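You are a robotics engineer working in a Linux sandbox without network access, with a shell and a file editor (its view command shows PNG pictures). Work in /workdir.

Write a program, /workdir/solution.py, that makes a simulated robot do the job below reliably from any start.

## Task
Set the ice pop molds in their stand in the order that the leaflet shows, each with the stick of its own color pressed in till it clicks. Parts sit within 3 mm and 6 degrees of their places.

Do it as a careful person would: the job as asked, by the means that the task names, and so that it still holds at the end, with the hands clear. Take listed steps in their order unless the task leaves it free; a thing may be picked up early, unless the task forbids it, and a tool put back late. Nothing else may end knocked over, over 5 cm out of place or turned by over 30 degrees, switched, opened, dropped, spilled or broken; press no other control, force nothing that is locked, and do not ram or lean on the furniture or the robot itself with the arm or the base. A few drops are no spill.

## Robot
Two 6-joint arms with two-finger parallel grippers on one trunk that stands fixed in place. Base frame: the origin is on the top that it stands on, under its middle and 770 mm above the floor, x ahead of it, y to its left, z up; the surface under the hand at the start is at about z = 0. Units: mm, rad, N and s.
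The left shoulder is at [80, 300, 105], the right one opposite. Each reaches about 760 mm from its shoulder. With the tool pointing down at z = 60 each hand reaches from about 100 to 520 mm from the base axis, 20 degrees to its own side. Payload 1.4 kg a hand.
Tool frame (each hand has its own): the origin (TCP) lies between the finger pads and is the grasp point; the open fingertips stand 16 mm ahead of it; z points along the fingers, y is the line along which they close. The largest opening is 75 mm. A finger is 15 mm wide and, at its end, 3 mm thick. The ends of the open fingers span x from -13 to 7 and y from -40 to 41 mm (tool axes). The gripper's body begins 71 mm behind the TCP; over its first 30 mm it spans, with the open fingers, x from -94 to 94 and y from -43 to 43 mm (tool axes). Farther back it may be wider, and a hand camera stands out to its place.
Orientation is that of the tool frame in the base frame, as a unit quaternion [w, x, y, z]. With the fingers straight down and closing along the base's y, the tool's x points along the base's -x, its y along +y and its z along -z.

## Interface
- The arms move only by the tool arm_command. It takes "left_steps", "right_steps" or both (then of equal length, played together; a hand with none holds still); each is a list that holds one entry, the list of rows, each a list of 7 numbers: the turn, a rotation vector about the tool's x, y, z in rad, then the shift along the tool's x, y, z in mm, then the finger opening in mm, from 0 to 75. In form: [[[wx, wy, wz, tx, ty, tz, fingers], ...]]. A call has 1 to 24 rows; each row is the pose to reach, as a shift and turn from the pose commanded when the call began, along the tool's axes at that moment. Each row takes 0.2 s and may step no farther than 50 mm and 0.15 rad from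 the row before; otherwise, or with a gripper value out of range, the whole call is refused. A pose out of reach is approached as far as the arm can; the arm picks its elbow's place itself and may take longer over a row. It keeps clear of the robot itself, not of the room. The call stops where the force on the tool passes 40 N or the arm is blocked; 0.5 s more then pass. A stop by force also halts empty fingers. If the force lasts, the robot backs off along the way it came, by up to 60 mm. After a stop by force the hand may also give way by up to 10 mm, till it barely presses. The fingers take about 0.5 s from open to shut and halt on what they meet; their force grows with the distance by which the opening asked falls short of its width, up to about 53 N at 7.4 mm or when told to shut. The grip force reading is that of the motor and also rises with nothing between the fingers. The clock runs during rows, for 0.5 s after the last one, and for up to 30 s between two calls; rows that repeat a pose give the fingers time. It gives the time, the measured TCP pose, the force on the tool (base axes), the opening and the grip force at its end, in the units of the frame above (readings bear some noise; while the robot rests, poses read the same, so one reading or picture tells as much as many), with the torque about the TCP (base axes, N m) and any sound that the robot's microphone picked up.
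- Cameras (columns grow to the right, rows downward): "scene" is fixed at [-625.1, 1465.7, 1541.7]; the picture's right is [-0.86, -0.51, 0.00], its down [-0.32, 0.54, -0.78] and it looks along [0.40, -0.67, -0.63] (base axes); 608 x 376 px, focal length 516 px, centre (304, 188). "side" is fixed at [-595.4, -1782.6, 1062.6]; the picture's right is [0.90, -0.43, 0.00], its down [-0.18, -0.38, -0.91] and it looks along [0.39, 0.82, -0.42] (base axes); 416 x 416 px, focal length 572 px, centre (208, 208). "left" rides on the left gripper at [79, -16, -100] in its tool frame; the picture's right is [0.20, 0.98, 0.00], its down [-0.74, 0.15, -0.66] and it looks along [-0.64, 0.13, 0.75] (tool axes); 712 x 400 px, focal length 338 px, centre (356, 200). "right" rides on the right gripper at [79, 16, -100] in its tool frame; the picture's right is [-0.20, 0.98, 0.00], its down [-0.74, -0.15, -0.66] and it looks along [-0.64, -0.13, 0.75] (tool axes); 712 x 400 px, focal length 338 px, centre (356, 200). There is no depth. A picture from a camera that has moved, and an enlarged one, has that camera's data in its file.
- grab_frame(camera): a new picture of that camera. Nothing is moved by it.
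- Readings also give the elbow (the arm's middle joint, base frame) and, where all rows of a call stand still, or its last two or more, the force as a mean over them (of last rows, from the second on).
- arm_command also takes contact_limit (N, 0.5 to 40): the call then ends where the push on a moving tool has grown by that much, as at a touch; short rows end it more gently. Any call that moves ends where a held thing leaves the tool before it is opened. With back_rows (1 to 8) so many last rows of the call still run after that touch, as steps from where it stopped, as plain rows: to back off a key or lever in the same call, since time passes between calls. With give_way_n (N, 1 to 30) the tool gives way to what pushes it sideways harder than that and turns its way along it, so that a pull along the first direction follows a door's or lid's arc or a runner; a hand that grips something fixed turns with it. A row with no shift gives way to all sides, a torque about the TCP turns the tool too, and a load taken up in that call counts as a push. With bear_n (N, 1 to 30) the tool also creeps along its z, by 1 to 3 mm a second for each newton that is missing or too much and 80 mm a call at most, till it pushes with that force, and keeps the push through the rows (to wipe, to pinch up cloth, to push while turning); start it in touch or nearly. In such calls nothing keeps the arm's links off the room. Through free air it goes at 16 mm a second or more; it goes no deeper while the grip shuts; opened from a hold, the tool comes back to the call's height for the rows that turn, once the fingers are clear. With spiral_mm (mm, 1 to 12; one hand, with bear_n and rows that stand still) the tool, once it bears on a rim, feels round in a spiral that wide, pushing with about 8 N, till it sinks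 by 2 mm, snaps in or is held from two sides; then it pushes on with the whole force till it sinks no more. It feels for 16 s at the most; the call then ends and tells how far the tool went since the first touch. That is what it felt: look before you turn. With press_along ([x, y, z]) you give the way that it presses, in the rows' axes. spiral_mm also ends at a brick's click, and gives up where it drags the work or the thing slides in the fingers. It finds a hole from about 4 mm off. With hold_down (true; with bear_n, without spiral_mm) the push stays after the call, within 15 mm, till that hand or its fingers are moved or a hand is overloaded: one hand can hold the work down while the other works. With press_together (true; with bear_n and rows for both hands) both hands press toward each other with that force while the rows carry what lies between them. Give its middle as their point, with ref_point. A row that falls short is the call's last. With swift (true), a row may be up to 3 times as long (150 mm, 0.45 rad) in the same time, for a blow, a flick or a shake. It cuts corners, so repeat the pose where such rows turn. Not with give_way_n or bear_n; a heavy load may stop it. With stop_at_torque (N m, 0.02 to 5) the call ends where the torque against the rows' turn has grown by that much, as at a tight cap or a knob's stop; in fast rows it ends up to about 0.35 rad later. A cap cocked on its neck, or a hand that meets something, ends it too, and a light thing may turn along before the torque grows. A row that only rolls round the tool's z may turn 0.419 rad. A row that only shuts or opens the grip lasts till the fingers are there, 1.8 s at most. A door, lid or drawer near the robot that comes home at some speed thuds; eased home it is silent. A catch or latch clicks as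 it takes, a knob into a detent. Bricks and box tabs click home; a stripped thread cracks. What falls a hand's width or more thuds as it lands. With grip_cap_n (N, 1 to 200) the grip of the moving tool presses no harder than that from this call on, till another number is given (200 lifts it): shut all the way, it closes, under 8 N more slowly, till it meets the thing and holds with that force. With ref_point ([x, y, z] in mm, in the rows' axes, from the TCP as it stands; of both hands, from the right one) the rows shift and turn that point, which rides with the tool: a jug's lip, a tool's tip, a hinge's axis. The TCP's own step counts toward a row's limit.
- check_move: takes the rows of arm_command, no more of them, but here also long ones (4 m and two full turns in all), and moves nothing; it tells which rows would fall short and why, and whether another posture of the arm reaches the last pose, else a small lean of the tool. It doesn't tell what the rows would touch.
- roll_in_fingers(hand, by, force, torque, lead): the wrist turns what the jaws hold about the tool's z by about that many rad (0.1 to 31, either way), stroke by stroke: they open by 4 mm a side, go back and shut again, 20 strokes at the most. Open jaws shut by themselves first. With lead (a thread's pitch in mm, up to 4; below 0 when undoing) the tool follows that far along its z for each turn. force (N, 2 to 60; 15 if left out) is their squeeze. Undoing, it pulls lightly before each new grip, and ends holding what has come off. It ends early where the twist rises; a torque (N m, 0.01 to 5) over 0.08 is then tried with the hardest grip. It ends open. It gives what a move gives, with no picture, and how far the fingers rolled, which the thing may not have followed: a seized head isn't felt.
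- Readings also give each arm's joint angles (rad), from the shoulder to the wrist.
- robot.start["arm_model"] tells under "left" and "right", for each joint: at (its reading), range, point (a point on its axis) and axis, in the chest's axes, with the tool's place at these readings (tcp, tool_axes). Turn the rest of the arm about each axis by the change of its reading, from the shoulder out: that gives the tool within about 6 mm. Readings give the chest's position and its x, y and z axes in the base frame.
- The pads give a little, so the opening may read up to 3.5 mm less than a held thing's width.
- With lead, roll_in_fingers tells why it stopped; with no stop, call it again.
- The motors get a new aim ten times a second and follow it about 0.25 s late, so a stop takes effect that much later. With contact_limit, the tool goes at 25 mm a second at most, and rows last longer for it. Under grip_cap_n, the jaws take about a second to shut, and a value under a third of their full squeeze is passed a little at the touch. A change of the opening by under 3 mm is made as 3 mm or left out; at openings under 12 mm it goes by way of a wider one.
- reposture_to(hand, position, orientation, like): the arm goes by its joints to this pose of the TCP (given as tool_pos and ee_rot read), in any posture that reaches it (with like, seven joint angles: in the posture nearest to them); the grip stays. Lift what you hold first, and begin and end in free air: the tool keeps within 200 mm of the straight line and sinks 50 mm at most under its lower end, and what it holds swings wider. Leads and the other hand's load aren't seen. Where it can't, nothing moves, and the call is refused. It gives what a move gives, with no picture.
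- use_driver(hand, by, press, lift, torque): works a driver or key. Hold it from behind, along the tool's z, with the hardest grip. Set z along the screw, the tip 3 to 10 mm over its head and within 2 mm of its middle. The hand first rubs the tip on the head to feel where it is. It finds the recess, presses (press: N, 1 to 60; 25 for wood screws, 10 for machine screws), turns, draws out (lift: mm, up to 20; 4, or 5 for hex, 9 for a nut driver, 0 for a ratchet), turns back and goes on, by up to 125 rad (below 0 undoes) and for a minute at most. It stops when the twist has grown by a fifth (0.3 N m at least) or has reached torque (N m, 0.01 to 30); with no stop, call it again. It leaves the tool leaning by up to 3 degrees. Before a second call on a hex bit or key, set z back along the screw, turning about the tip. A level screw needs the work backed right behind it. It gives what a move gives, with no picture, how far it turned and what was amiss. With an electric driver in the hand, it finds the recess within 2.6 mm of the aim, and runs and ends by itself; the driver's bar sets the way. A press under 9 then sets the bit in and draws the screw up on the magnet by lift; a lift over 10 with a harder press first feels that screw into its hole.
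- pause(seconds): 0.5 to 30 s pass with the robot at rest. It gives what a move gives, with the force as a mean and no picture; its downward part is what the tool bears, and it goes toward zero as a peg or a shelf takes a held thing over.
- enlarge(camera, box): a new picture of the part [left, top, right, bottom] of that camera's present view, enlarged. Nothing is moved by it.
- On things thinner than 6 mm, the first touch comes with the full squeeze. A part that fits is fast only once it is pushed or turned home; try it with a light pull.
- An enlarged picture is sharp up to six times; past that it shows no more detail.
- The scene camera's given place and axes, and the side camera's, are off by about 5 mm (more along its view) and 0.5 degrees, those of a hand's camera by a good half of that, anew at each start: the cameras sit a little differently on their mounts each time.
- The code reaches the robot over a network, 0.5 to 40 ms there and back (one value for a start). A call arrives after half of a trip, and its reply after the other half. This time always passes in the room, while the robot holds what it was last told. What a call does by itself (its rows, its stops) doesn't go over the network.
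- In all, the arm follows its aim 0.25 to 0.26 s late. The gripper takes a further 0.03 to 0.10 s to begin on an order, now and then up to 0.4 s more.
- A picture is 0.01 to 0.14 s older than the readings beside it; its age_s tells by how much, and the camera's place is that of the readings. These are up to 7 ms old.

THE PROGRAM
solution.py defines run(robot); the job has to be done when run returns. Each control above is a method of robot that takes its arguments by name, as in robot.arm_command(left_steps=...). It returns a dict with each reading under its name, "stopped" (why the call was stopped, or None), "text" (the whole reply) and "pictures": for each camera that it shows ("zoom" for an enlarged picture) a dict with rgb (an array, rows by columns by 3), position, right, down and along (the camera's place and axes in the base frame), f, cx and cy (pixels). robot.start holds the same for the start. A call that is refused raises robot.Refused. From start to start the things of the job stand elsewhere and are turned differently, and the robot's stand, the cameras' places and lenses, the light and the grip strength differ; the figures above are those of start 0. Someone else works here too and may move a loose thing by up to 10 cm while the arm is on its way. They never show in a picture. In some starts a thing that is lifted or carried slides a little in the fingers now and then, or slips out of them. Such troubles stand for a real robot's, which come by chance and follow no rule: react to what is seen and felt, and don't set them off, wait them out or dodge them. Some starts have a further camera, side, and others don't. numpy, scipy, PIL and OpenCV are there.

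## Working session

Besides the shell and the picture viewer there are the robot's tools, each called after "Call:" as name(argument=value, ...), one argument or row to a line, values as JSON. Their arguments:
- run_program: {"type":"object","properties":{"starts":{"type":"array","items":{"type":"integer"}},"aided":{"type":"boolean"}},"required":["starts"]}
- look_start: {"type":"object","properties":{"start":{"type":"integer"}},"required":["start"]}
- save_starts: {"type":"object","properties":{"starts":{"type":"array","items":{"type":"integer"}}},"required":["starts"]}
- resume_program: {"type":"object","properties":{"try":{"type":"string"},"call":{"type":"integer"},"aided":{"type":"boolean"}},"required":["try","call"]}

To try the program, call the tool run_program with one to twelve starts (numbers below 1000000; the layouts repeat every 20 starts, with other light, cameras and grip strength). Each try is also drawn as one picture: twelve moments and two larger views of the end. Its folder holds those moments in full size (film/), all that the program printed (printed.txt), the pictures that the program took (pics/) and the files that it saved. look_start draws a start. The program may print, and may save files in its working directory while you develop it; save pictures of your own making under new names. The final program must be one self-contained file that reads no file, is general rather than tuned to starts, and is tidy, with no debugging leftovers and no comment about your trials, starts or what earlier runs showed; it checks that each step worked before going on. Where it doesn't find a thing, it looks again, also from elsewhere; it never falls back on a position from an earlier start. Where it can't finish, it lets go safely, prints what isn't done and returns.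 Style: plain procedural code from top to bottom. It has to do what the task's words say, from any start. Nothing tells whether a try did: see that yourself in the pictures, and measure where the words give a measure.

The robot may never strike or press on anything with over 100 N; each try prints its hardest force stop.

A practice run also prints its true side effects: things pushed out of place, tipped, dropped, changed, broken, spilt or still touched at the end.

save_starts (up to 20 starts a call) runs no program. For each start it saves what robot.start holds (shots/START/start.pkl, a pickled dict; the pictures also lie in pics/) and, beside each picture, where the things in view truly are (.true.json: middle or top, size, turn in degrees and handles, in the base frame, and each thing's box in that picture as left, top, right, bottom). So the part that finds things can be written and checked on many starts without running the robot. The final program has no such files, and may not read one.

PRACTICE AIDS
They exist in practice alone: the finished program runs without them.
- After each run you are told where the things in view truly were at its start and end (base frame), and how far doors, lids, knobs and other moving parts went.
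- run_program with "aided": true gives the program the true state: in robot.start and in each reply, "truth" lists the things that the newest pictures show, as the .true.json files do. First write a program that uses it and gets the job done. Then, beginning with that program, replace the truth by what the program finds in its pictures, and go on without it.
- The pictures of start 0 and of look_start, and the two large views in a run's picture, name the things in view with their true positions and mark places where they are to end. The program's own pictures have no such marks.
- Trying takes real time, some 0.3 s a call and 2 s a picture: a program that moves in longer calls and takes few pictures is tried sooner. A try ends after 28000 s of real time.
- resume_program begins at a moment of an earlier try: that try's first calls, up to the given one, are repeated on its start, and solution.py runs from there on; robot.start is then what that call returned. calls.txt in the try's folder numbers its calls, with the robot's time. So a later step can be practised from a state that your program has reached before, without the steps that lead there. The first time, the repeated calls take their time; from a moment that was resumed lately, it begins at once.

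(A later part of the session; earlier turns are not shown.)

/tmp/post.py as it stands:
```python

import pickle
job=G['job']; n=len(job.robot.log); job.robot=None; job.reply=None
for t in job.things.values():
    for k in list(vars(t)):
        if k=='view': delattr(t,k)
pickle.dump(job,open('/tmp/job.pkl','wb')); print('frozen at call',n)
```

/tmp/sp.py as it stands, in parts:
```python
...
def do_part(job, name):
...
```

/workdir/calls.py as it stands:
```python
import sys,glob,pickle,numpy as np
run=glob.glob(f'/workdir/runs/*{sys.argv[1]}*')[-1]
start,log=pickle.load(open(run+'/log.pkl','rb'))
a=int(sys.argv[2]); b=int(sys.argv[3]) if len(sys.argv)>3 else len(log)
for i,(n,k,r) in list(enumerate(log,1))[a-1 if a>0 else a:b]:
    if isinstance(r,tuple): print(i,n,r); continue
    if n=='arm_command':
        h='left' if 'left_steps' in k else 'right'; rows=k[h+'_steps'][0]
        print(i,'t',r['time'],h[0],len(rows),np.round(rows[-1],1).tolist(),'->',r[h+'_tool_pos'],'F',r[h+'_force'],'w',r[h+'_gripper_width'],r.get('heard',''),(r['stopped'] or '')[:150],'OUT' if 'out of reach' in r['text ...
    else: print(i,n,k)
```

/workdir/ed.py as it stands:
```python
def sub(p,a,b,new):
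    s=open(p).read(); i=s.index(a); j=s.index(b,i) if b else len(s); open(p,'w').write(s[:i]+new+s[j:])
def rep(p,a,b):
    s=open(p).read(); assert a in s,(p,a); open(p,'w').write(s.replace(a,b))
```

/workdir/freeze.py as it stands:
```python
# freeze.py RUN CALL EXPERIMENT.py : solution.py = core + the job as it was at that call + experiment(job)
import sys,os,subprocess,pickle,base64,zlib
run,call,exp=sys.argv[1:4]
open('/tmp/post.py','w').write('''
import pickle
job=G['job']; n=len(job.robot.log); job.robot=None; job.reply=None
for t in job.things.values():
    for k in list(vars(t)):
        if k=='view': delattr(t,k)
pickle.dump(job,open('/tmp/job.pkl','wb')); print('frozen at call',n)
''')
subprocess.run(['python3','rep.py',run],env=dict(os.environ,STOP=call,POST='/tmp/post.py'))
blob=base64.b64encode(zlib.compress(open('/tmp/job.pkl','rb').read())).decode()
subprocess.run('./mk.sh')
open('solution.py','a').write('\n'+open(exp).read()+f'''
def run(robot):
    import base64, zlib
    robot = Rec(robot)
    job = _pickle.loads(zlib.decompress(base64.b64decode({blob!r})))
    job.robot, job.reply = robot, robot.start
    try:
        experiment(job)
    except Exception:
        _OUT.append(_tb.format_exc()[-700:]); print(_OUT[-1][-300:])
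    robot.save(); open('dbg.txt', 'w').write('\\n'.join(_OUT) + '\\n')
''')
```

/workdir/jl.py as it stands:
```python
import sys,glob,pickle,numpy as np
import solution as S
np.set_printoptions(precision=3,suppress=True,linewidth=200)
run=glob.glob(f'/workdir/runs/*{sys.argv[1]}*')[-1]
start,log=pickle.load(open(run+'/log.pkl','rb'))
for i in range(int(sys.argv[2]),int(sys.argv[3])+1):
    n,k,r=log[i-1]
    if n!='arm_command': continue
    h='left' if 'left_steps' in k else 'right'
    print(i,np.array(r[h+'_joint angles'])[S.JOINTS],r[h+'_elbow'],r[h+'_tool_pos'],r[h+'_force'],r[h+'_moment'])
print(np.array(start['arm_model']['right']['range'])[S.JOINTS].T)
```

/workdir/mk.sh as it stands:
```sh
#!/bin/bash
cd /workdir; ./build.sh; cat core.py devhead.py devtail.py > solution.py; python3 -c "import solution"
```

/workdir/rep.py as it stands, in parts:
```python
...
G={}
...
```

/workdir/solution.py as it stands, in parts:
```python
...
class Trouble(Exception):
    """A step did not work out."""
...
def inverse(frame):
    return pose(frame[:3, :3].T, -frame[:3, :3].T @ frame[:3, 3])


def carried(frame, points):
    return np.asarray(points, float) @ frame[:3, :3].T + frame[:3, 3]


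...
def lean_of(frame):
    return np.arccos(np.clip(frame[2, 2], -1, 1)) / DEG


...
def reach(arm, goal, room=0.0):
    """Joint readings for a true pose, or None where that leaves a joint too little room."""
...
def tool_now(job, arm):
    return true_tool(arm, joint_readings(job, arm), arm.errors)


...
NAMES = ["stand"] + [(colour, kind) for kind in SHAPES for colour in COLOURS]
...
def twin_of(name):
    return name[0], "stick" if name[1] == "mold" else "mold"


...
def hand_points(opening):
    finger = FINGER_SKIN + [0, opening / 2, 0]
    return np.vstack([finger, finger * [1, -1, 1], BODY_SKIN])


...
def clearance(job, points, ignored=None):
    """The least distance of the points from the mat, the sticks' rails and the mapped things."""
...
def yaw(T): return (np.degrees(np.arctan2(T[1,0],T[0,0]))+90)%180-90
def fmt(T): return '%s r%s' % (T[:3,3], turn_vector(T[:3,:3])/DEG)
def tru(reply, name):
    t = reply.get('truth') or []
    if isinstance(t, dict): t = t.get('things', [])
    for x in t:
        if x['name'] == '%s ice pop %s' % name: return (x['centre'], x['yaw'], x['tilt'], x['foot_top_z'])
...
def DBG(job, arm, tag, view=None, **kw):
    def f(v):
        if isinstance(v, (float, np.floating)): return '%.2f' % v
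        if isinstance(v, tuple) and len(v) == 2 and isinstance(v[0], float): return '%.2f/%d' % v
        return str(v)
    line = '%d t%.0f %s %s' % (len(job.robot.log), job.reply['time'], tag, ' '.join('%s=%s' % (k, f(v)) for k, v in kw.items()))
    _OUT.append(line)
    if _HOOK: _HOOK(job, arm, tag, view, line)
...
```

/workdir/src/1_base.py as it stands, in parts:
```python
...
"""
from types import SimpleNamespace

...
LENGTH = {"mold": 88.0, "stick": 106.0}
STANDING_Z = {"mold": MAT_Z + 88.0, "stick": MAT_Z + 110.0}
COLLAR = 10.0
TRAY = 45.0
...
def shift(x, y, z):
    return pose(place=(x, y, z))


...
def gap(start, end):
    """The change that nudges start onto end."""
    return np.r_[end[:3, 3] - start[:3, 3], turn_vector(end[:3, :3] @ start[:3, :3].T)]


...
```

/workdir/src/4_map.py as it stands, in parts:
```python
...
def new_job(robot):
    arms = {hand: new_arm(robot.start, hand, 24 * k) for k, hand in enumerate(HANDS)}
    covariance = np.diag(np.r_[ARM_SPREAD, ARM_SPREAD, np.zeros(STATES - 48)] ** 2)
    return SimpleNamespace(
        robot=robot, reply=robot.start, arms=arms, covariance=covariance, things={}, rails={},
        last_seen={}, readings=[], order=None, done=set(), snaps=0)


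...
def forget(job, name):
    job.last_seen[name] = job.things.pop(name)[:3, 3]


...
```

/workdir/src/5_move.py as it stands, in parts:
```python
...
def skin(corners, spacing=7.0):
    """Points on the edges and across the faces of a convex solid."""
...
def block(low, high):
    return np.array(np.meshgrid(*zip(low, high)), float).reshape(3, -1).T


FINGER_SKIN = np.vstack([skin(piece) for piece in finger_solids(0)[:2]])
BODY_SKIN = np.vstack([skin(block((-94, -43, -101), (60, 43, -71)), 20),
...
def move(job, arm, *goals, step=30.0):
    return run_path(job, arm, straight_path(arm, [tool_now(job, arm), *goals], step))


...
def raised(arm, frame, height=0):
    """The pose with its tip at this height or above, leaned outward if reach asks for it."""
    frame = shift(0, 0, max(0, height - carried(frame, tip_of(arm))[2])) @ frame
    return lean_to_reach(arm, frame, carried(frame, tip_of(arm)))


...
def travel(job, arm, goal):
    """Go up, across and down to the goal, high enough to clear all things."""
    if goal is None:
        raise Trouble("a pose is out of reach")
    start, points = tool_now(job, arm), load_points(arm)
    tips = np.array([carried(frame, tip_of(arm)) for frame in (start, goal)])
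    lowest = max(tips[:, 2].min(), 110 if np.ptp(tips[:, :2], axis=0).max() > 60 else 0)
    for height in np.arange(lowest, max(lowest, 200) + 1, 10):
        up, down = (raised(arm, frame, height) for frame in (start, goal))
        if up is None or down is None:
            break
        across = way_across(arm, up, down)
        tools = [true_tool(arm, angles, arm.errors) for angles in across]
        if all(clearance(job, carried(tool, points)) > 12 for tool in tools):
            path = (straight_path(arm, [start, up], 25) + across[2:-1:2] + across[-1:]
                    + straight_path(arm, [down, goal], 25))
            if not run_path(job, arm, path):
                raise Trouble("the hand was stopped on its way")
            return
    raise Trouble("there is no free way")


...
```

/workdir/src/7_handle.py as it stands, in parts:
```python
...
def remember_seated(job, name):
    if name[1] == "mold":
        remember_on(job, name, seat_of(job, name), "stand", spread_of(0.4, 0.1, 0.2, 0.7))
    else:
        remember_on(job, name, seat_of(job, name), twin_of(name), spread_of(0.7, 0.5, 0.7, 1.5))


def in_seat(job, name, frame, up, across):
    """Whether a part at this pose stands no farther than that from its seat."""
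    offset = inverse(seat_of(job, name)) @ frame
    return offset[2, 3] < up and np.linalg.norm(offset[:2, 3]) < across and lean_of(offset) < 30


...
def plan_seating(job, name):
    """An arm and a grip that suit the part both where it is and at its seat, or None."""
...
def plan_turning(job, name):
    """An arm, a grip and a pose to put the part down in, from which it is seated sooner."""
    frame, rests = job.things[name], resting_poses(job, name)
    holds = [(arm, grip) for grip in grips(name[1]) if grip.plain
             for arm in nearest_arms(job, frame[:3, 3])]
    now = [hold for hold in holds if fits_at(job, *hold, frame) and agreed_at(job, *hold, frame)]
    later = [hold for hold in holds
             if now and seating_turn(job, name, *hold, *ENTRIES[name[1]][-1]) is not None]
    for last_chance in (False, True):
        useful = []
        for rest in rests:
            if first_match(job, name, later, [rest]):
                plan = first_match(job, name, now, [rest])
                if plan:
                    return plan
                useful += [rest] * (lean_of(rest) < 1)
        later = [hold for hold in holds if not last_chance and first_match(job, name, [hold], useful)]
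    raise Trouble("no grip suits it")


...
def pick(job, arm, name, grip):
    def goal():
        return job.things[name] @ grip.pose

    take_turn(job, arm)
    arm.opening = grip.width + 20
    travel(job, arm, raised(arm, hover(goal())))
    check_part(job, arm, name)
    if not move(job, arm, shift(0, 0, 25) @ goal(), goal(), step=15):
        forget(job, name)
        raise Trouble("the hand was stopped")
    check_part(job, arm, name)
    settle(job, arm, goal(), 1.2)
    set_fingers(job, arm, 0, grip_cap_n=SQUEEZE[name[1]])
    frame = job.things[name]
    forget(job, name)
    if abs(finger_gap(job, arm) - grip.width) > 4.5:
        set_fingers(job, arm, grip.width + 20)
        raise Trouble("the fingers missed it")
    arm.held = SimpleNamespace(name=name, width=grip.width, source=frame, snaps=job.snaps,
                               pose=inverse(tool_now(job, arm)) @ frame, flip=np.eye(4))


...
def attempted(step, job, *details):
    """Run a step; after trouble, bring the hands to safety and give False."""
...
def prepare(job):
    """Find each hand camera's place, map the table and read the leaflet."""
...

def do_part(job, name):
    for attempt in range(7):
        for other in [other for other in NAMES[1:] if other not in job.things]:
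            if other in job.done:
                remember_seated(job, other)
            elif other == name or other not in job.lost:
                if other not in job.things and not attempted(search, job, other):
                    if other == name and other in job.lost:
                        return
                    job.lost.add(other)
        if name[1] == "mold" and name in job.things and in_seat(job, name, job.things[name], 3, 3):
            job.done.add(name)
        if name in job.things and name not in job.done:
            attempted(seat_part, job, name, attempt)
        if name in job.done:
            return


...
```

```bash
cd /workdir && sed -n 120,156p runs/028_start4/dbg.txt | cut -c1-170;  python3 calls.py 028_start4 362 374 | cut -c1-160
```

```text
314 t357 press 22 1 h=-7.69 F=[2.4, 0.9, 23.1] heard=snap stop=None truth=([354.0, 42.0, 96.0], -88.0, 1, [43.0, 149.0])
318 t361 seated seen=0.73/64 err=[-0.6 -3.3 -0.4 -0.9]
320 t361 == yellow stick hand=right tilt=25.00 askew=0.00 width=22.00
322 t364 check seen=0.68/81 err=[ 0.6 -4.6 -0.2 -0.4]
324 t366 check seen=0.75/96 err=[ 0.6 -4.6 -0.3 -0.6]
329 t373 held tight=0.85 best=0.95 change=[0. 0. 0. 0. 0. 0.]
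329 t373 inhand err=[ 0.  -4.3 -0.8  0.1] stand=0.82/79 mold=0.50/22 support=0.81
333 t377 entered h=-16.95 err=[ 0.7 -4.5 -0.3 -0.9]
334 t378 lowered h=21.89 err=[ 0.9 -4.5 -1.4 -0.8]
336 t382 press 10 0 h0=22.70 h=18.20 F=[1.6, 3.3, 12.8] heard=None stop=None truth=([355.0, -23.0, 117.0], -89.0, 2, [63.0, 171.0])
338 t385 press 16 0 h0=19.41 h=7.85 F=[-0.6, 0.6, 14.2] heard=None stop=None truth=([355.0, -23.0, 107.0], -89.0, 1, [54.0, 161.0])
340 t388 press 16 0 h0=8.88 h=0.06 F=[-2.0, -1.9, 14.8] heard=None stop=None truth=([355.0, -23.0, 100.0], -89.0, 1, [46.0, 153.0])
342 t392 press 16 0 h0=1.29 h=-1.08 F=[1.2, 1.2, 16.7] heard=None stop=None truth=([355.0, -23.0, 99.0], -89.0, 1, [45.0, 152.0])
344 t395 press 22 0 h0=1.93 h=-5.86 F=[-1.1, 0.4, 21.5] heard=snap stop=None truth=([355.0, -23.0, 96.0], -89.0, 1, [43.0, 150.0])
348 t399 seated seen=0.68/62 err=[-0.1 -4.4 -0.  -0.8]
350 t399 == green stick hand=right tilt=20.00 askew=0.00 width=22.00
352 t403 check seen=0.80/82 err=[ 1.6 -4.5  0.4  0.1]
354 t404 check seen=0.81/90 err=[ 1.5 -4.5  0.4  0.1]
360 t412 held tight=0.82 best=0.92 change=[0. 0. 0. 0. 0. 0.]
360 t412 inhand err=[ 1.1 -2.9 -1.5  0.5] stand=0.68/73 mold=0.58/24 support=0.72
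363 t415 entered h=-16.55 err=[ 0.5 -3.9 -1.7  0.3]
364 t417 lowered h=27.13 err=[ 1.4 -3.6 -2.   0.2]
366 t420 press 10 0 h0=28.05 h=25.19 F=[-0.5, 0.0, 12.3] heard=None stop=None truth=([354.0, -91.0, 125.0], -90.0, 1, [71.0, 179.0])
368 t424 press 16 0 h0=26.78 h=21.26 F=[-1.4, -0.4, 16.4] heard=None stop=None truth=([354.0, -90.0, 122.0], -90.0, 1, [68.0, 175.0])
370 t427 press 22 0 h0=22.90 h=9.84 F=[-0.1, -0.5, 19.3] heard=None stop=None truth=([355.0, -90.0, 110.0], -91.0, 0, [57.0, 164.0])
372 t430 press 22 0 h0=10.78 h=-3.55 F=[0.0, 1.1, 20.5] heard=None stop=None truth=([355.0, -91.0, 97.0], -90.0, 1, [44.0, 151.0])
374 t434 press 22 0 h0=0 h=-5.07 F=[0.7, 2.8, 22.2] heard=None stop=None truth=([355.0, -91.0, 97.0], -90.0, 0, [44.0, 151.0])
375 t434 press 22 2 h=-5.14 F=[1.5, 0.6, 22.3] heard=snap stop=None truth=([355.0, -91.0, 97.0], -88.0, 1, [44.0, 150.0])
379 t438 seated seen=0.71/56 err=[ 0.7 -4.3 -0.6 -0.9]
381 t438 == teal stick hand=right tilt=32.50 askew=15.00 width=22.35
383 t441 check seen=0.70/91 err=[ 1.2 -3.3  0.1  0.8]
385 t443 check seen=0.79/100 err=[ 1.2 -3.3 -0.   0.8]
389 t450 held tight=0.90 best=1.00 change=[0. 0. 0. 0. 0. 0.]
389 t450 inhand err=[ 0.2 -2.4  0.2  1. ] stand=0.66/44 mold=0.80/20 support=0.73
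393 t454 entered h=-16.81 err=[ 1.6 -3.3 -0.5  1.1]
394 t455 lowered h=21.44 err=[ 0.1 -2.4 -0.2  1.3]
396 t458 press 10 0 h0=23.00 h=19.19 F=[0.1, 0.8, 10.4] heard=None stop=None truth=([294.0, 108.0, 118.0], -91.0, 1, [65.0, 171.0])
362 t 414.4 r 1 [0.0, 0.0, -0.0, 1.3, 3.6, 14.8, 0.0] -> [356.4, -94.2, 204.0] F [-0.8, -0.2, -0.1] w 21.0   
363 t 415.4 r 2 [0.0, 0.0, 0.0, 6.9, -1.1, 19.0, 0.0] -> [357.2, -93.9, 181.3] F [4.5, 4.3, 2.9] w 21.0   
364 t 417.0 r 5 [-0.0, -0.0, 0.0, 12.2, -1.1, 33.3, 0.0] -> [353.6, -96.4, 163.8] F [0.2, 0.5, 5.4] w 21.0   
365 t 418.0 r 2 [-0.0, -0.0, 0.0, -3.8, -2.0, -17.7, 0.0] -> [352.9, -96.3, 164.7] F [5.1, 3.1, 3.4] w 21.0   
366 t 420.4 r 9 [0.1, 0.1, -0.0, 18.8, -8.3, 28.8, 0.0] -> [354.7, -96.3, 162.0] F [-0.5, 0.0, 12.3] w 21.0   
367 t 421.3 r 2 [-0.1, -0.1, 0.0, -16.7, 5.1, -28.3, 0.0] -> [354.7, -95.7, 163.6] F [3.9, 2.0, 1.0] w 21.0   
368 t 423.6 r 9 [0.1, 0.1, -0.0, 30.6, -14.8, 39.2, 0.0] -> [355.3, -96.0, 158.1] F [-1.4, -0.4, 16.4] w 21.0   
369 t 424.7 r 2 [-0.1, -0.1, 0.0, -25.0, 8.9, -38.9, 0.0] -> [355.2, -94.7, 159.7] F [-2.5, -3.1, -2.4] w 21.0   
370 t 427.0 r 9 [0.2, 0.2, -0.1, 42.7, -22.5, 47.9, 0.0] -> [356.0, -96.8, 146.8] F [-0.1, -0.5, 19.3] w 21.0   
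371 t 428.0 r 2 [-0.1, -0.2, 0.1, -32.6, 12.0, -44.9, 0.0] -> [357.4, -95.6, 147.7] F [-2.2, -0.7, -1.8] w 21.0   
372 t 430.3 r 9 [0.1, 0.2, -0.1, 45.5, -23.0, 47.8, 0.0] -> [355.6, -97.5, 133.4] F [0.0, 1.1, 20.5] w 21.0   
373 t 431.3 r 2 [-0.1, -0.2, 0.0, -33.7, 12.8, -43.6, 0.0] -> [357.2, -95.5, 135.8] F [-1.6, -0.9, -0.9] w 21.0   
374 t 433.6 r 9 [0.1, 0.2, -0.1, 42.3, -22.6, 37.1, 0.0] -> [355.0, -98.1, 131.9] F [0.7, 2.8, 22.2] w 21.0   
```

```bash
cd /workdir && python3 - <<'E'
s=open('freeze.py').read()
s=s.replace('''for t in job.things.values():
    for k in list(vars(t)):
        if k=='view': delattr(t,k)
''','''job.reply_start=None
''')
open('freeze.py','w').write(s)
E
cat > e1.py <<'E'
def experiment(job):
    job.rails={k:f for k,f in enumerate(job.rails)}
    for a in job.arms.values(): a.knows_stand=True
    do_part(job,('purple','mold'))
    print(job.done)
E
grep -n "== " runs/028_start8/dbg.txt | head -9 | cut -c1-100; python3 freeze.py 028_start8 462 e1.py
```

```text
23:54 t64 == green mold hand=left tilt=22.50 askew=0.00 width=49.00
31:74 t87 == yellow mold hand=left tilt=20.00 askew=0.00 width=49.00
39:95 t111 == orange mold hand=left tilt=20.00 askew=0.00 width=49.00
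46:114 t136 == orange mold hand=left tilt=20.00 askew=-90.00 width=29.00
58:142 t168 == red mold hand=left tilt=20.00 askew=0.00 width=49.00
66:163 t190 == pink mold hand=left tilt=20.00 askew=0.00 width=49.00
81:2138 t223 == blue mold hand=left tilt=20.00 askew=0.00 width=49.00
89:2158 t370 == teal mold hand=left tilt=20.00 askew=0.00 width=49.00
97:2178 t395 == red stick hand=right tilt=35.00 askew=15.00 width=22.35
frozen at call 462
```

Call:
resume_program(
  try="028_start8",
  call=462,
  aided=true,
)

```text
start 8: the program ran to its end; ended at 246 s after 148 calls; force stops 0; side effects: none; picture: runs/029_start8/film.png
truly, at the start (base frame, mm): red ice pop mold middle [315.0, 230.0, 53.0], turned -90.0 degrees; orange ice pop mold middle [237.0, 380.0, 53.0], turned -90.0 degrees; yellow ice pop mold middle [393.0, 305.0, 53.0], turned -90.0 degrees; green ice pop mold middle [237.0, 230.0, 53.0], turned -90.0 degrees; teal ice pop mold middle [315.0, 380.0, 53.0], turned -90.0 degrees; blue ice pop mold middle [393.0, 230.0, 53.0], turned -90.0 degrees; purple ice pop mold middle [237.0, 305.0, 53.0], turned -90.0 degrees; pink ice pop mold middle [393.0, 380.0, 53.0], turned -90.0 degrees; red ice pop stick middle [237.0, -360.0, 66.0], turned -90.0 degrees; orange ice pop stick middle [392.0, -285.0, 66.0], turned -90.0 degrees; yellow ice pop stick middle [316.0, -210.0, 66.0], turned -90.0 degrees; green ice pop stick middle [392.0, -360.0, 66.0], turned -90.0 degrees; teal ice pop stick middle [236.0, -210.0, 66.0], turned -90.0 degrees; blue ice pop stick middle [316.0, -360.0, 66.0], turned -90.0 degrees; purple ice pop stick middle [392.0, -210.0, 66.0], turned -90.0 degrees; pink ice pop stick middle [237.0, -285.0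, 66.0], turned -90.0 degrees
truly, at the end (base frame, mm): red ice pop mold middle [355.0, 109.0, 61.0], turned -90.0 degrees; orange ice pop mold middle [356.0, 43.0, 61.0], turned -90.0 degrees; yellow ice pop mold middle [355.0, -23.0, 61.0], turned -89.0 degrees; green ice pop mold middle [355.0, -90.0, 61.0], turned -90.0 degrees; teal ice pop mold middle [315.0, 380.0, 53.0], turned -90.0 degrees; blue ice pop mold middle [393.0, 230.0, 53.0], turned -90.0 degrees; purple ice pop mold middle [236.0, 245.0, 31.0], turned -91.0 degrees; pink ice pop mold middle [294.0, -89.0, 61.0], turned -90.0 degrees; red ice pop stick middle [237.0, -360.0, 66.0], turned -90.0 degrees; orange ice pop stick middle [392.0, -285.0, 66.0], turned -90.0 degrees; yellow ice pop stick middle [316.0, -210.0, 66.0], turned -90.0 degrees; green ice pop stick middle [392.0, -360.0, 66.0], turned -90.0 degrees; teal ice pop stick middle [236.0, -210.0, 66.0], turned -90.0 degrees; blue ice pop stick middle [316.0, -360.0, 66.0], turned -90.0 degrees; purple ice pop stick middle [392.0, -210.0, 66.0], turned -90.0 degrees; pink ice pop stick middle [237.0, -285.0, 66.0], turned -90.0 degrees
t
    arm, grip, target = plan_turning(job, name)
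                        ~~~~~~~~~~~~^^^^^^^^^^^
  File "solution.py", line 1428, in plan_turning
    useful += [rest] * (lean_of(rest) < 1)
              ~~~~~~~^~~~~~~~~~~~~~~~~~~~~
TypeError: can't multiply sequence by non-int of type 'numpy.bool'
```

```bash
cd /workdir && python3 - <<'E'
from ed import *
rep('src/7_handle.py','''                useful += [rest] * (lean_of(rest) < 1)
''','''                if lean_of(rest) < 1:
                    useful.append(rest)
''')
E
./mk.sh; cp /tmp/job.pkl job8.pkl; cat > t27.py <<'E'
import pickle,time
import solution as S
from solution import *
job=pickle.load(open('job8.pkl','rb')); job.rails={k:f for k,f in enumerate(job.rails)}
N=[0]
def ag(job,arm,*goals):
    N[0]+=1; return all(g is not None and reach(arm,g,-0.04) is not None for g in goals)
S.robot_agrees=ag
name=('purple','mold')
t=time.time(); print(plan_seating(job,name),time.time()-t,N)
arm,grip,target=plan_turning(job,name); print(arm.hand,180-lean_of(grip.pose),grip.cost,fmt(target),'tool',fmt(target@grip.pose),lean_of(target),time.time()-t,N)
job.things[name]=target; p=plan_seating(job,name); print(p and (p[0].hand,180-lean_of(p[1].pose),p[1].cost,p[3]),time.time()-t,N)
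if p is None:
    arm,grip,target=plan_turning(job,name); print(arm.hand,180-lean_of(grip.pose),grip.cost,fmt(target),'tool',fmt(target@grip.pose),lean_of(target),time.time()-t,N)
E
python3 t27.py
```

```text
None 0.8412282466888428 [0]
left 79.99999999999999 90 [231.9 209.1  34.3] r[ 28.1 105.  114.6] tool [228.9 204.   40.9] r[  87.8 -152.1    3.8] 85.0 17.428642749786377 [342]
('left', np.float64(37.5), np.float64(47.5), 8) 17.488146543502808 [344]
```

```bash
cd /workdir && python3 freeze.py 028_start8 462 e1.py
```

```text
frozen at call 462
```

Call:
resume_program(
  try="028_start8",
  call=462,
  aided=true,
)

```text
start 8: the program ran to its end; ended at 505 s after 3165 calls; force stops 7, the hardest at 52 N; side effects: none; picture: runs/030_start8/film.png
truly, at the start (base frame, mm): red ice pop mold middle [315.0, 230.0, 53.0], turned -90.0 degrees; orange ice pop mold middle [237.0, 380.0, 53.0], turned -90.0 degrees; yellow ice pop mold middle [393.0, 305.0, 53.0], turned -90.0 degrees; green ice pop mold middle [237.0, 230.0, 53.0], turned -90.0 degrees; teal ice pop mold middle [315.0, 380.0, 53.0], turned -90.0 degrees; blue ice pop mold middle [393.0, 230.0, 53.0], turned -90.0 degrees; purple ice pop mold middle [237.0, 305.0, 53.0], turned -90.0 degrees; pink ice pop mold middle [393.0, 380.0, 53.0], turned -90.0 degrees; red ice pop stick middle [237.0, -360.0, 66.0], turned -90.0 degrees; orange ice pop stick middle [392.0, -285.0, 66.0], turned -90.0 degrees; yellow ice pop stick middle [316.0, -210.0, 66.0], turned -90.0 degrees; green ice pop stick middle [392.0, -360.0, 66.0], turned -90.0 degrees; teal ice pop stick middle [236.0, -210.0, 66.0], turned -90.0 degrees; blue ice pop stick middle [316.0, -360.0, 66.0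], turned -90.0 degrees; purple ice pop stick middle [392.0, -210.0, 66.0], turned -90.0 degrees; pink ice pop stick middle [237.0, -285.0, 66.0], turned -90.0 degrees
truly, at the end (base frame, mm): red ice pop mold middle [355.0, 109.0, 61.0], turned -90.0 degrees; orange ice pop mold middle [356.0, 43.0, 61.0], turned -90.0 degrees; yellow ice pop mold middle [355.0, -24.0, 61.0], turned -89.0 degrees; green ice pop mold middle [355.0, -90.0, 61.0], turned -90.0 degrees; teal ice pop mold middle [315.0, 380.0, 53.0], turned -90.0 degrees; blue ice pop mold middle [393.0, 230.0, 53.0], turned -90.0 degrees; purple ice pop mold middle [236.0, 245.0, 31.0], turned -91.0 degrees; pink ice pop mold middle [295.0, -89.0, 61.0], turned -90.0 degrees; red ice pop stick middle [237.0, -360.0, 66.0], turned -90.0 degrees; orange ice pop stick middle [392.0, -285.0, 66.0], turned -90.0 degrees; yellow ice pop stick middle [316.0, -210.0, 66.0], turned -90.0 degrees; green ice pop stick middle [392.0, -360.0, 66.0], turned -90.0 degrees; teal ice pop stick middle [236.0, -210.0, 66.0], turned -90.0 degrees; blue ice pop stick middle [316.0, -360.0, 66.0], turned -90.0 degrees; purple ice pop stick middle [392.0, -210.0, 66.0], turned -90.0 degrees; pink ice pop stick middle [237.0, -285.0, 66.0], turned -90.0 degrees
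{('orange', 'mold'), ('pink', 'mold'), ('red', 'mold'), ('green', 'mold'), ('yellow', 'mold')}
```

```bash
cd /workdir && cut -c1-230 runs/030_start8/dbg.txt
```

```text
429 t238 !! turning purple mold hand=left tilt=80.00 cost=90 target=[231.9 209.1  34.3] r[ 28.1 105.  114.6] tool=[228.9 204.   40.9] r[  87.8 -152.1    3.8]
431 t267 check seen=0.98/85 err=[-1.1 -1.7 -0. ] TRUE ([236.0, 245.0, 31.0], -91.0, 85, [3.0, 59.0])
433 t268 check seen=0.85/102 err=[-0.9 -1.7 -0.2] TRUE ([236.0, 245.0, 31.0], -91.0, 85, [3.0, 59.0])
435 t270 !! seat_part (('purple', 'mold'),): the hand was stopped stop=stopped in row 1 (left hand): the force on the tool passed its limit a truth=([236.0, 245.0, 31.0], -91.0, 85, [3.0, 59.0])
877 t279 !! turning purple mold hand=left tilt=80.00 cost=90 target=[231.1 209.5  34.3] r[ 28.1 105.  114.6] tool=[228.2 204.4  40.9] r[  87.8 -152.1    3.8]
879 t304 check seen=0.93/83 err=[-1.  -1.7 -0.2] TRUE ([236.0, 245.0, 31.0], -91.0, 85, [3.0, 59.0])
881 t305 check seen=0.92/103 err=[-1.  -1.6  0.1] TRUE ([236.0, 245.0, 31.0], -91.0, 85, [3.0, 59.0])
883 t307 !! seat_part (('purple', 'mold'),): the hand was stopped stop=stopped in row 1 (left hand): the force on the tool passed its limit a truth=([236.0, 245.0, 31.0], -91.0, 85, [3.0, 59.0])
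1341 t316 !! turning purple mold hand=left tilt=80.00 cost=90 target=[231.1 209.3  34.3] r[ 28.1 105.  114.6] tool=[228.1 204.2  40.9] r[  87.8 -152.1    3.8]
1343 t343 check seen=0.96/83 err=[-1.  -1.6  0.1] TRUE ([236.0, 245.0, 31.0], -91.0, 85, [3.0, 59.0])
1345 t344 check seen=0.99/103 err=[-1.  -1.6  0.2] TRUE ([236.0, 245.0, 31.0], -91.0, 85, [3.0, 59.0])
1347 t346 !! seat_part (('purple', 'mold'),): the hand was stopped stop=stopped in row 1 (left hand): the force on the tool passed its limit a truth=([236.0, 245.0, 31.0], -91.0, 85, [3.0, 59.0])
1791 t355 !! turning purple mold hand=left tilt=80.00 cost=90 target=[231.1 209.3  34.3] r[ 28.1 105.  114.6] tool=[228.1 204.2  40.9] r[  87.8 -152.1    3.8]
1793 t382 check seen=0.88/82 err=[-1.  -1.6  0.1] TRUE ([236.0, 245.0, 31.0], -91.0, 85, [3.0, 59.0])
1795 t384 check seen=0.79/100 err=[-1.  -1.6  0. ] TRUE ([236.0, 245.0, 31.0], -91.0, 85, [3.0, 59.0])
1796 t385 !! seat_part (('purple', 'mold'),): the hand was stopped stop=stopped in row 1 (left hand): the force on the tool passed its limit a truth=([236.0, 245.0, 31.0], -91.0, 85, [3.0, 59.0])
2240 t394 !! turning purple mold hand=left tilt=80.00 cost=90 target=[231.  209.4  34.3] r[ 28.1 105.  114.6] tool=[228.1 204.3  40.9] r[  87.8 -152.1    3.8]
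2242 t420 check seen=0.98/82 err=[-1.  -1.6 -0. ] TRUE ([236.0, 245.0, 31.0], -91.0, 85, [3.0, 59.0])
2244 t421 check seen=0.99/102 err=[-1.1 -1.6  0.1] TRUE ([236.0, 245.0, 31.0], -91.0, 85, [3.0, 59.0])
2245 t423 !! seat_part (('purple', 'mold'),): the hand was stopped stop=stopped in row 1 (left hand): the force on the tool passed its limit a truth=([236.0, 245.0, 31.0], -91.0, 85, [3.0, 59.0])
2704 t432 !! turning purple mold hand=left tilt=80.00 cost=90 target=[231.  209.3  34.3] r[ 28.1 105.  114.6] tool=[228.1 204.3  40.9] r[  87.8 -152.1    3.8]
2706 t460 check seen=0.96/83 err=[-1.  -1.6  0. ] TRUE ([236.0, 245.0, 31.0], -91.0, 85, [3.0, 59.0])
2708 t461 check seen=0.99/102 err=[-1.1 -1.6  0.2] TRUE ([236.0, 245.0, 31.0], -91.0, 85, [3.0, 59.0])
2710 t463 !! seat_part (('purple', 'mold'),): the hand was stopped stop=stopped in row 1 (left hand): the force on the tool passed its limit a truth=([236.0, 245.0, 31.0], -91.0, 85, [3.0, 59.0])
3159 t472 !! turning purple mold hand=left tilt=80.00 cost=90 target=[231.  209.3  34.3] r[ 28.1 105.  114.6] tool=[228.1 204.2  40.9] r[  87.8 -152.1    3.8]
3161 t500 check seen=1.00/80 err=[-1.1 -1.6  0.2] TRUE ([236.0, 245.0, 31.0], -91.0, 85, [3.0, 59.0])
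3163 t502 check seen=0.99/102 err=[-1.1 -1.5  0.3] TRUE ([236.0, 245.0, 31.0], -91.0, 85, [3.0, 59.0])
3164 t503 !! seat_part (('purple', 'mold'),): the hand was stopped stop=stopped in row 1 (left hand): the force on the tool passed its limit a truth=([236.0, 245.0, 31.0], -91.0, 85, [3.0, 59.0])
```

```bash
cd /workdir && python3 calls.py 030_start8 430 436 | cut -c1-330; python3 jl.py 030_start8 430 436; python3 - <<'E'
import pickle
start,log=pickle.load(open('/workdir/runs/030_start8/log.pkl','rb'))
print(log[434][2]['stopped']); print(log[434][2]['left_ee_rot'])
E
ls runs/030_start8/film runs/030_start8/pics | head -30
```

```text
430 t 267.0 l 19 [0.2, 0.3, 1.6, 85.5, -115.6, 79.5, 49.0] -> [236.1, 206.8, 92.1] F [-0.6, 0.8, 1.8] w 48.7   
431 grab_frame {'camera': 'left'}
432 t 268.5 l 4 [-0.0, -0.0, -0.0, -5.8, 0.8, 50.7, 49.0] -> [241.8, 205.0, 60.8] F [-5.1, 2.5, 21.0] w 48.2   
433 grab_frame {'camera': 'left'}
434 t 269.4 l 1 [0.0, 0.0, 0.0, -1.7, -6.5, 19.5, 49.0] -> [240.4, 205.7, 58.0] F [-7.6, 3.9, 33.5] w 47.9   
435 t 270.2 l 1 [0.0, -0.0, 0.0, -2.2, -4.8, 16.8, 49.0] -> [239.8, 210.1, 63.4] F [-0.4, -0.5, 1.9] w 48.7  stopped in row 1 (left hand): the force on the tool passed its limit at 51 N (the readings are from after the stop); the commanded pose is now the mea 
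436 t 272.5 l 9 [-0.1, -0.0, -0.0, 11.2, 8.1, -114.6, 49.0] -> [242.4, 208.1, 174.1] F [-1.4, 2.6, -2.3] w 48.7   
430 [ 0.703 -0.141  2.101  1.229  1.618 -0.916] [46.9, 311.1, 366.0] [236.1, 206.8, 92.1] [-0.6, 0.8, 1.8] [0.04, 0.02, 0.01]
432 [ 0.721 -0.141  2.227  1.049  1.658 -0.885] [46.9, 311.1, 366.0] [241.8, 205.0, 60.8] [-5.1, 2.5, 21.0] [-1.18, -0.65, -0.22]
434 [ 0.723 -0.141  2.239  1.038  1.658 -0.885] [46.9, 311.1, 366.0] [240.4, 205.7, 58.0] [-7.6, 3.9, 33.5] [-2.07, -1.2, -0.43]
435 [ 0.724 -0.148  2.231  1.068  1.681 -0.873] [45.9, 313.1, 366.0] [239.8, 210.1, 63.4] [-0.4, -0.5, 1.9] [0.08, -0.05, 0.0]
436 [ 0.724 -0.229  1.845  1.449  1.681 -0.88 ] [30.0, 326.1, 361.9] [242.4, 208.1, 174.1] [-1.4, 2.6, -2.3] [0.02, -0.02, -0.05]
[[-2.583 -1.536  0.035 -1.536  0.035 -2.059]
 [ 3.019  2.059  3.054  1.536  3.107  2.059]]
stopped in row 1 (left hand): the force on the tool passed its limit at 51 N (the readings are from after the stop); the commanded pose is now the measured one
[-0.007, 0.716, 0.696, 0.055]
runs/030_start8/film:
00_238s.png
01_251s.png
02_281s.png
03_296s.png
04_316s.png
05_350s.png
06_369s.png
07_409s.png
08_432s.png
09_454s.png
10_505s.png
11_505s.png

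runs/030_start8/pics:
1378_left.json
1378_left.png
1380_left.json
1380_left.png
1844_left.json
1844_left.png
1846_left.json
1846_left.png
2296_left.json
2296_left.png
2298_left.json
2298_left.png
2747_left.json
2747_left.png
2749_left.json
```

```bash
cd /workdir && cat > t28.py <<'E'
import pickle
import solution as S
from solution import *
job=pickle.load(open('job8.pkl','rb')); arm=job.arms['left']; job.rails={}
start,log=pickle.load(open('/workdir/runs/030_start8/log.pkl','rb'))
print('stand',fmt(job.things['stand']))
for i in (430,432,434,435):
    job.reply=log[i-1][2]; T=tool_now(job,arm)
    c=carried(job.things['stand'],(-58,142,0))
    print(i,fmt(T),'corner in tool',carried(inverse(T),c),'clear',clearance(job,carried(T,hand_points(49)),('purple','mold')))
E
python3 t28.py; python3 - <<'E'
import cv2,glob
f=sorted(glob.glob('/workdir/runs/030_start8/pics/*_left.png'),key=lambda f:int(f.split('/')[-1].split('_')[0]))
print(f[:4]); import numpy as np
a=cv2.imread([x for x in f if '/000' not in x][1])[::-1,::-1]; b=cv2.imread('/workdir/runs/030_start8/film/09_454s.png'); print(b.shape)
cv2.imwrite('/workdir/v/a.png',a)
E
```

```text
stand [322.9   8.   94.8] r[-0.  -0.1 -0.5]
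430 [233.4 207.2  93.2] r[-127.3 -123.3   -4.8] corner in tool [-55.4  34.6  -5.4] clear 27.84808054343249
432 [239.4 205.6  61.8] r[128.2 125.8   8.8] corner in tool [-52.4  30.2 -34.4] clear 9.455561582882067
434 [238.  206.3  59. ] r[128.3 125.9   8.8] corner in tool [-52.8  31.7 -37.2] clear 9.092109891463846
435 [237.4 210.7  64.5] r[-127.3 -125.9  -10.7] corner in tool [-56.9  31.9 -33.3] clear 14.247534808615358
['/workdir/runs/030_start8/pics/928_left.png', '/workdir/runs/030_start8/pics/930_left.png', '/workdir/runs/030_start8/pics/1378_left.png', '/workdir/runs/030_start8/pics/1380_left.png']
(400, 640, 3)
```

View /workdir/v/a.png

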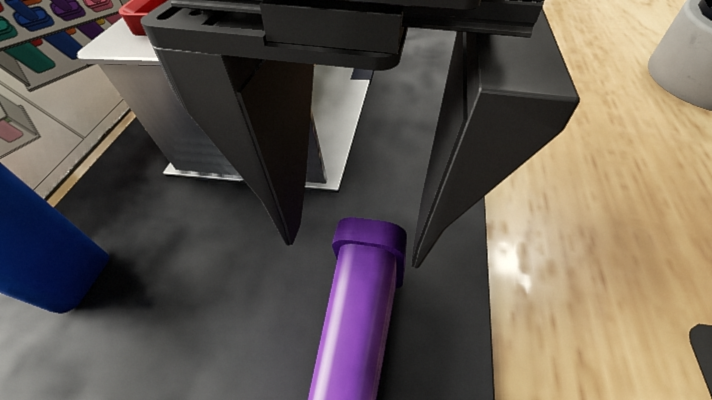

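```bash
cd /workdir && python3 - <<'E'
from ed import *
sub('src/5_move.py','FINGER_SKIN =','RAIL =','''# The hand with some room to spare, in the tool frame; a finger's inner face lies at y = 0.
FINGER_CUTS = [block((back, 0, z), (front, thick, z)) for z, back, front, thick in (
    (14.4, -6, 7, 2.6), (-12.7, -30, 8, 8), (-33, -63, 12, 22), (-69, -72, 12, 35))]
FINGER_SKIN = np.vstack([skin(np.vstack(pair)) for pair in zip(FINGER_CUTS, FINGER_CUTS[1:])])
BODY_SKIN = np.vstack([skin(block((-99, -48, -101), (62, 48, -66)), 20),
                       skin(block((62, -38, -128), (101, 38, -83)), 14),
                       skin(block((-45, -45, -220), (45, 45, -101)), 35)])
''')
rep('src/4_map.py','last_seen={}, readings=[]','last_seen={}, blocked=[], readings=[]')
rep('src/7_handle.py','''MAT_Z + 8
''','''MAT_Z + 3
            and all(np.abs(gap(tool, other) * [1, 1, 1, 80, 80, 80]).max() > 12 for other in job.blocked)
''')
rep('src/7_handle.py','''    if not move(job, arm, shift(0, 0, 25) @ goal(), goal(), step=15):
        forget(job, name)
''','''    went = move(job, arm, shift(0, 0, 25) @ goal(), goal(), step=15)
    if not went or np.linalg.norm(gap(tool_now(job, arm), goal())[:3]) > 11:
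        job.blocked.append(goal())
        forget(job, name)
''')
rep('src/5_move.py','''        if all(clearance(job, carried(tool, points)) > 12 for tool in tools):''','''        if all(clearance(job, carried(tool, points)) > margin for tool in tools):''')
rep('src/5_move.py','''    for height in np.arange(lowest, max(lowest, 200) + 1, 10):
        up, down = (raised(arm, frame, height) for frame in (start, goal))
        if up is None or down is None:
            break
''','''    margins = (20, 9) if arm.held is not None and lowest >= 110 else (9,)
    for margin, height in product(margins, np.arange(lowest, max(lowest, 200) + 1, 10)):
        up, down = (raised(arm, frame, height) for frame in (start, goal))
        if up is None or down is None:
            continue
''')
rep('src/1_base.py','from types import','from itertools import product\nfrom types import')
E
./mk.sh; cat > post8.py <<'E'
job=G['job']; job.robot=None; job.reply_start=None; job.reply={k:v for k,v in job.reply.items() if k!='pictures'}
pickle.dump(job,open('/workdir/job_%s.pkl'%os.path.basename(run).split('_')[1],'wb'))
E
for s in 4 6; do SRC=/workdir/solution.py POST=/workdir/post8.py TAG=surveyed python3 rep.py 028_start$s; done
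cat > t29.py <<'E'
import pickle,time,sys
import solution as S
from solution import *
def ag(job,arm,*goals): return all(g is not None and reach(arm,g,-0.04) is not None for g in goals)
S.robot_agrees=ag
for f in sys.argv[1:]:
    job=pickle.load(open(f,'rb')); t=time.time(); o=[]
    for kind, way in (("mold", -1), ("stick", 1)):
        for row in (job.order[:4], job.order[4:]):
            for colour in row[::way]:
                name=colour,kind; p=plan_seating(job,name)
                o.append('%s %s'%(colour[:3],p and '%s%.0f/%.0f h%d'%(p[0].hand[0],180-lean_of(p[1].pose),yaw(p[1].pose),p[3])))
                remember_seated(job,name); job.done.add(name)
    print(' | '.join(o),round(time.time()-t))
E
python3 t29.py job_start4.pkl job_start6.pkl; python3 - <<'E'
import glob,pickle,numpy as np,sys
sys.path.insert(0,'/workdir')
# how far the descent to a pick ends from its goal, in the finished runs
m=[]
for run in glob.glob('/workdir/runs/028*'):
    start,log=pickle.load(open(run+'/log.pkl','rb'))
    for i,(n,k,r) in enumerate(log):
        if n=='arm_command' and 'grip_cap_n' in k:
            j=i-1
            while log[j][0]!='grab_frame': j-=1
            if j+1<i:
                rows=[v for kk,v in log[j+1][1].items() if 'steps' in kk][0][0]; m.append(np.linalg.norm(rows[-1][3:6]))
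print(np.percentile(m,[50,90,100]),len(m))
E
```

```text
gre l20/0 h8 | yel l20/0 h8 | ora l20/0 h8 | red l20/0 h8 | pin l20/0 h8 | pur l20/0 h8 | blu l20/0 h8 | tea l20/0 h8 | red r35/15 h8 | ora r32/0 h8 | yel r25/0 h8 | gre r20/0 h8 | tea r32/15 h8 | blu r25/15 h8 | pur r25/0 h8 | pin r20/0 h8 4
gre l20/0 h8 | yel l20/0 h8 | ora l20/0 h8 | red l20/0 h8 | pin l20/0 h8 | pur l20/0 h8 | blu l20/0 h8 | tea l20/0 h8 | red r38/15 h8 | ora r35/0 h8 | yel r28/0 h8 | gre r22/0 h8 | tea r35/15 h8 | blu r28/15 h8 | pur r28/0 h8 | pin r22/0 h8 4
[2.31799886 3.43042925 4.97985817] 81
```

```bash
cd /workdir && sed -i 's/    for a in job.arms/    job.blocked=[]\n    for a in job.arms/' e1.py && python3 freeze.py 028_start8 462 e1.py
```

```text
frozen at call 462
```

Call:
resume_program(
  try="028_start8",
  call=462,
  aided=true,
)

```text
start 8: the program ran to its end; ended at 328 s after 471 calls; force stops 0; side effects: none; picture: runs/031_start8/film.png
truly, at the start (base frame, mm): red ice pop mold middle [315.0, 230.0, 53.0], turned -90.0 degrees; orange ice pop mold middle [237.0, 380.0, 53.0], turned -90.0 degrees; yellow ice pop mold middle [393.0, 305.0, 53.0], turned -90.0 degrees; green ice pop mold middle [237.0, 230.0, 53.0], turned -90.0 degrees; teal ice pop mold middle [315.0, 380.0, 53.0], turned -90.0 degrees; blue ice pop mold middle [393.0, 230.0, 53.0], turned -90.0 degrees; purple ice pop mold middle [237.0, 305.0, 53.0], turned -90.0 degrees; pink ice pop mold middle [393.0, 380.0, 53.0], turned -90.0 degrees; red ice pop stick middle [237.0, -360.0, 66.0], turned -90.0 degrees; orange ice pop stick middle [392.0, -285.0, 66.0], turned -90.0 degrees; yellow ice pop stick middle [316.0, -210.0, 66.0], turned -90.0 degrees; green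 ice pop stick middle [392.0, -360.0, 66.0], turned -90.0 degrees; teal ice pop stick middle [236.0, -210.0, 66.0], turned -90.0 degrees; blue ice pop stick middle [316.0, -360.0, 66.0], turned -90.0 degrees; purple ice pop stick middle [392.0, -210.0, 66.0], turned -90.0 degrees; pink ice pop stick middle [237.0, -285.0, 66.0], turned -90.0 degrees
truly, at the end (base frame, mm): red ice pop mold middle [355.0, 109.0, 61.0], turned -90.0 degrees; orange ice pop mold middle [356.0, 43.0, 61.0], turned -90.0 degrees; yellow ice pop mold middle [355.0, -23.0, 61.0], turned -89.0 degrees; green ice pop mold middle [355.0, -90.0, 61.0], turned -90.0 degrees; teal ice pop mold middle [315.0, 380.0, 53.0], turned -90.0 degrees; blue ice pop mold middle [393.0, 230.0, 53.0], turned -90.0 degrees; purple ice pop mold middle [295.0, -23.0, 61.0], turned -90.0 degrees; pink ice pop mold middle [294.0, -89.0, 61.0], turned -90.0 degrees; red ice pop stick middle [237.0, -360.0, 66.0], turned -90.0 degrees; orange ice pop stick middle [392.0, -285.0, 66.0], turned -90.0 degrees; yellow ice pop stick middle [316.0, -210.0, 66.0], turned -90.0 degrees; green ice pop stick middle [392.0, -360.0, 66.0], turned -90.0 degrees; teal ice pop stick middle [236.0, -210.0, 66.0], turned -90.0 degrees; blue ice pop stick middle [316.0, -360.0, 66.0], turned -90.0 degrees; purple ice pop stick middle [392.0, -210.0, 66.0], turned -90.0 degrees; pink ice pop stick middle [237.0, -285.0, 66.0], turned -90.0 degrees
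{('purple', 'mold'), ('green', 'mold'), ('orange', 'mold'), ('red', 'mold'), ('pink', 'mold'), ('yellow', 'mold')}
```

```bash
cd /workdir && cut -c1-230 runs/031_start8/dbg.txt | head -50
```

```text
426 t238 !! turning purple mold hand=left tilt=110.00 cost=120 target=[231.9 209.1  34.3] r[ 28.1 105.  114.6] tool=[227.2 201.1  39.6] r[-78.7 136.3  17.5]
428 t267 check seen=0.91/75 err=[-1.  -1.9 -0.5] TRUE ([236.0, 245.0, 31.0], -91.0, 85, [3.0, 59.0])
430 t268 check seen=0.65/138 err=[-1.6 -1.5  1.7] TRUE ([236.0, 245.0, 31.0], -91.0, 85, [3.0, 59.0])
444 t292 close spot=[217.1 178.4  34.5]
447 t296 close spot=[217.1 178.4  34.5]
450 t299 close spot=[217.1 178.4  34.5]
450 t299 free share=0.98 overlap=0.94 views=3 pose=[234.8 208.3  35.2] r[ 28.3 104.9 114.3] mid=[212.7 170.5  31.4] lean=85.08 truth=([215.0, 171.0, 31.0], 60.0, 85, [3.0, 59.0])
452 t299 == purple mold hand=left tilt=40.00 askew=-90.00 width=29.00 height=8 flip=0.00 cost=250.00
454 t306 check seen=1.00/100 err=[-1.7 -0.5  1.9] TRUE ([215.0, 171.0, 31.0], 60.0, 85, [3.0, 59.0])
456 t308 check seen=0.95/106 err=[-1.6 -0.6  2.4] TRUE ([215.0, 171.0, 31.0], 60.0, 85, [3.0, 59.0])
462 t320 held tight=0.74 best=0.94 change=[-1.  -0.   0.2 -2.  -0.6 -1.3]
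462 t320 inhand err=[-4.2 -2.3  2.2  1.9] stand=1.00/53 mold=None support=0.88
467 t324 entered h=-12.25 err=[-3.9 -1.8  1.5  2.6]
468 t326 lowered h=9.50 err=[-3.5 -1.5  1.2  2.3]
471 t328 seated seen=1.00/48 err=[-3.8 -1.9 -0.2 -0.8]
```

```bash
cd /workdir && cat > drop.py <<'E'

_DROP = dict(p=%(p)s, kinds=%(kinds)r, seed=%(seed)d)
_send0, _dropped, _rng = send, set(), []
def send(job, arm, rows, **options):
    if not _rng: _rng.append(np.random.default_rng(_DROP['seed'] + int(abs(job.robot.start['left_tool_pos'][0] * 10 + job.robot.start['right_tool_pos'][1] * 1000))))
    rng = _rng[0]
    import inspect
    names = [f.function for f in inspect.stack(0)[:5]]
    if arm.held is not None and 'travel' in names and 'enter_seat' in names and len(rows) >= 5 and arm.held.name not in _dropped and arm.held.name[1] in _DROP['kinds']:
        _dropped.add(arm.held.name)
        if rng.random() < _DROP['p']:
            k = int(rng.integers(1, len(rows)))
            cut = [list(r) for r in rows[:k + 2]]
            for r in cut[k:]: r[6] = arm.held.width + 12
            job.robot.arm_command(**{arm.hand + '_steps': [cut]})
            job.reply = job.robot.arm_command(**{arm.hand + '_steps': [[[0, 0, 0, 0, 0, 0, 0]]]})
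            DBG(job, arm, '!! DROP %%s %%s' %% arm.held.name, k=k, n=len(rows), at=job.reply[arm.hand + '_tool_pos'], truth=tru(job.reply, arm.held.name))
            arm.aim = None
            return _send0(job, arm, [[0, 0, 0, 0, 0, 0, 0]])
    return _send0(job, arm, rows, **options)
E
cat > mkdrop.sh <<'E'
#!/bin/bash
cd /workdir; ./mk.sh; python3 -c "
open('solution.py','a').write(open('drop.py').read() % dict(p=$1,kinds='$2',seed=${3:-0}))"; python3 -c "import solution"
E
chmod +x mkdrop.sh; sed -n '/^def get_clear/,$p' src/7_handle.py | head -5; python3 - <<'E'
from ed import *
sub('src/7_handle.py','def do_part',None,'''def complete_map(job, name):
    """Look for the parts that are off the map, since they may be in the way."""
    for other in NAMES[1:]:
        if other in job.done and other not in job.things:
            remember_seated(job, other)
    for other in [name] + [other for other in NAMES[1:] if other not in job.lost]:
        if other not in job.things and not attempted(search, job, other):
            job.lost.add(other)


def do_part(job, name):
    """Try till a part is in its seat; give up for now if it isn't found or can't be held."""
    for attempt in range(8):
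        complete_map(job, name)
        if name not in job.things:
            return
        if name[1] == "mold" and in_seat(job, name, job.things[name], 3, 3):
            job.done.add(name)
        else:
            attempted(seat_part, job, name, attempt)
        if name in job.done or name in job.stuck:
            return


def work(job):
    job.reply_start, job.lost = job.robot.start, set()
    prepare(job)
    job.order = list(max(set(job.readings), key=job.readings.count))
    DBG(job, None, 'surveyed', missing=[n for n in NAMES if n not in job.things], readings=len(job.readings), kinds=len(set(job.readings)))
    molds = [(colour, "mold") for colour in job.order[3::-1] + job.order[:3:-1]]
    sticks = [(colour, "stick") for colour in job.order]
    for names in (molds, molds, sticks, molds + sticks):
        job.stuck = set()
        for name in names:
            if name not in job.done and (name[1] == "mold" or twin_of(name) in job.done):
                do_part(job, name)
    for arm in job.arms.values():
        attempted(park, job, arm)
    print('not done:', [n for n in NAMES[1:] if n not in job.done])
''')
rep('src/7_handle.py','''    raise Trouble("no grip suits it")''','''    job.stuck.add(name)
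    raise Trouble("no grip suits it")''')
E
./mkdrop.sh 0.35 "mold stick" 1
```

```text
def get_clear(job):
    """After trouble, put back what a hand still holds, unless that is in its seat, and go up."""
    for arm in job.arms.values():
        if not arm.parked:
            relax(job, arm)
```

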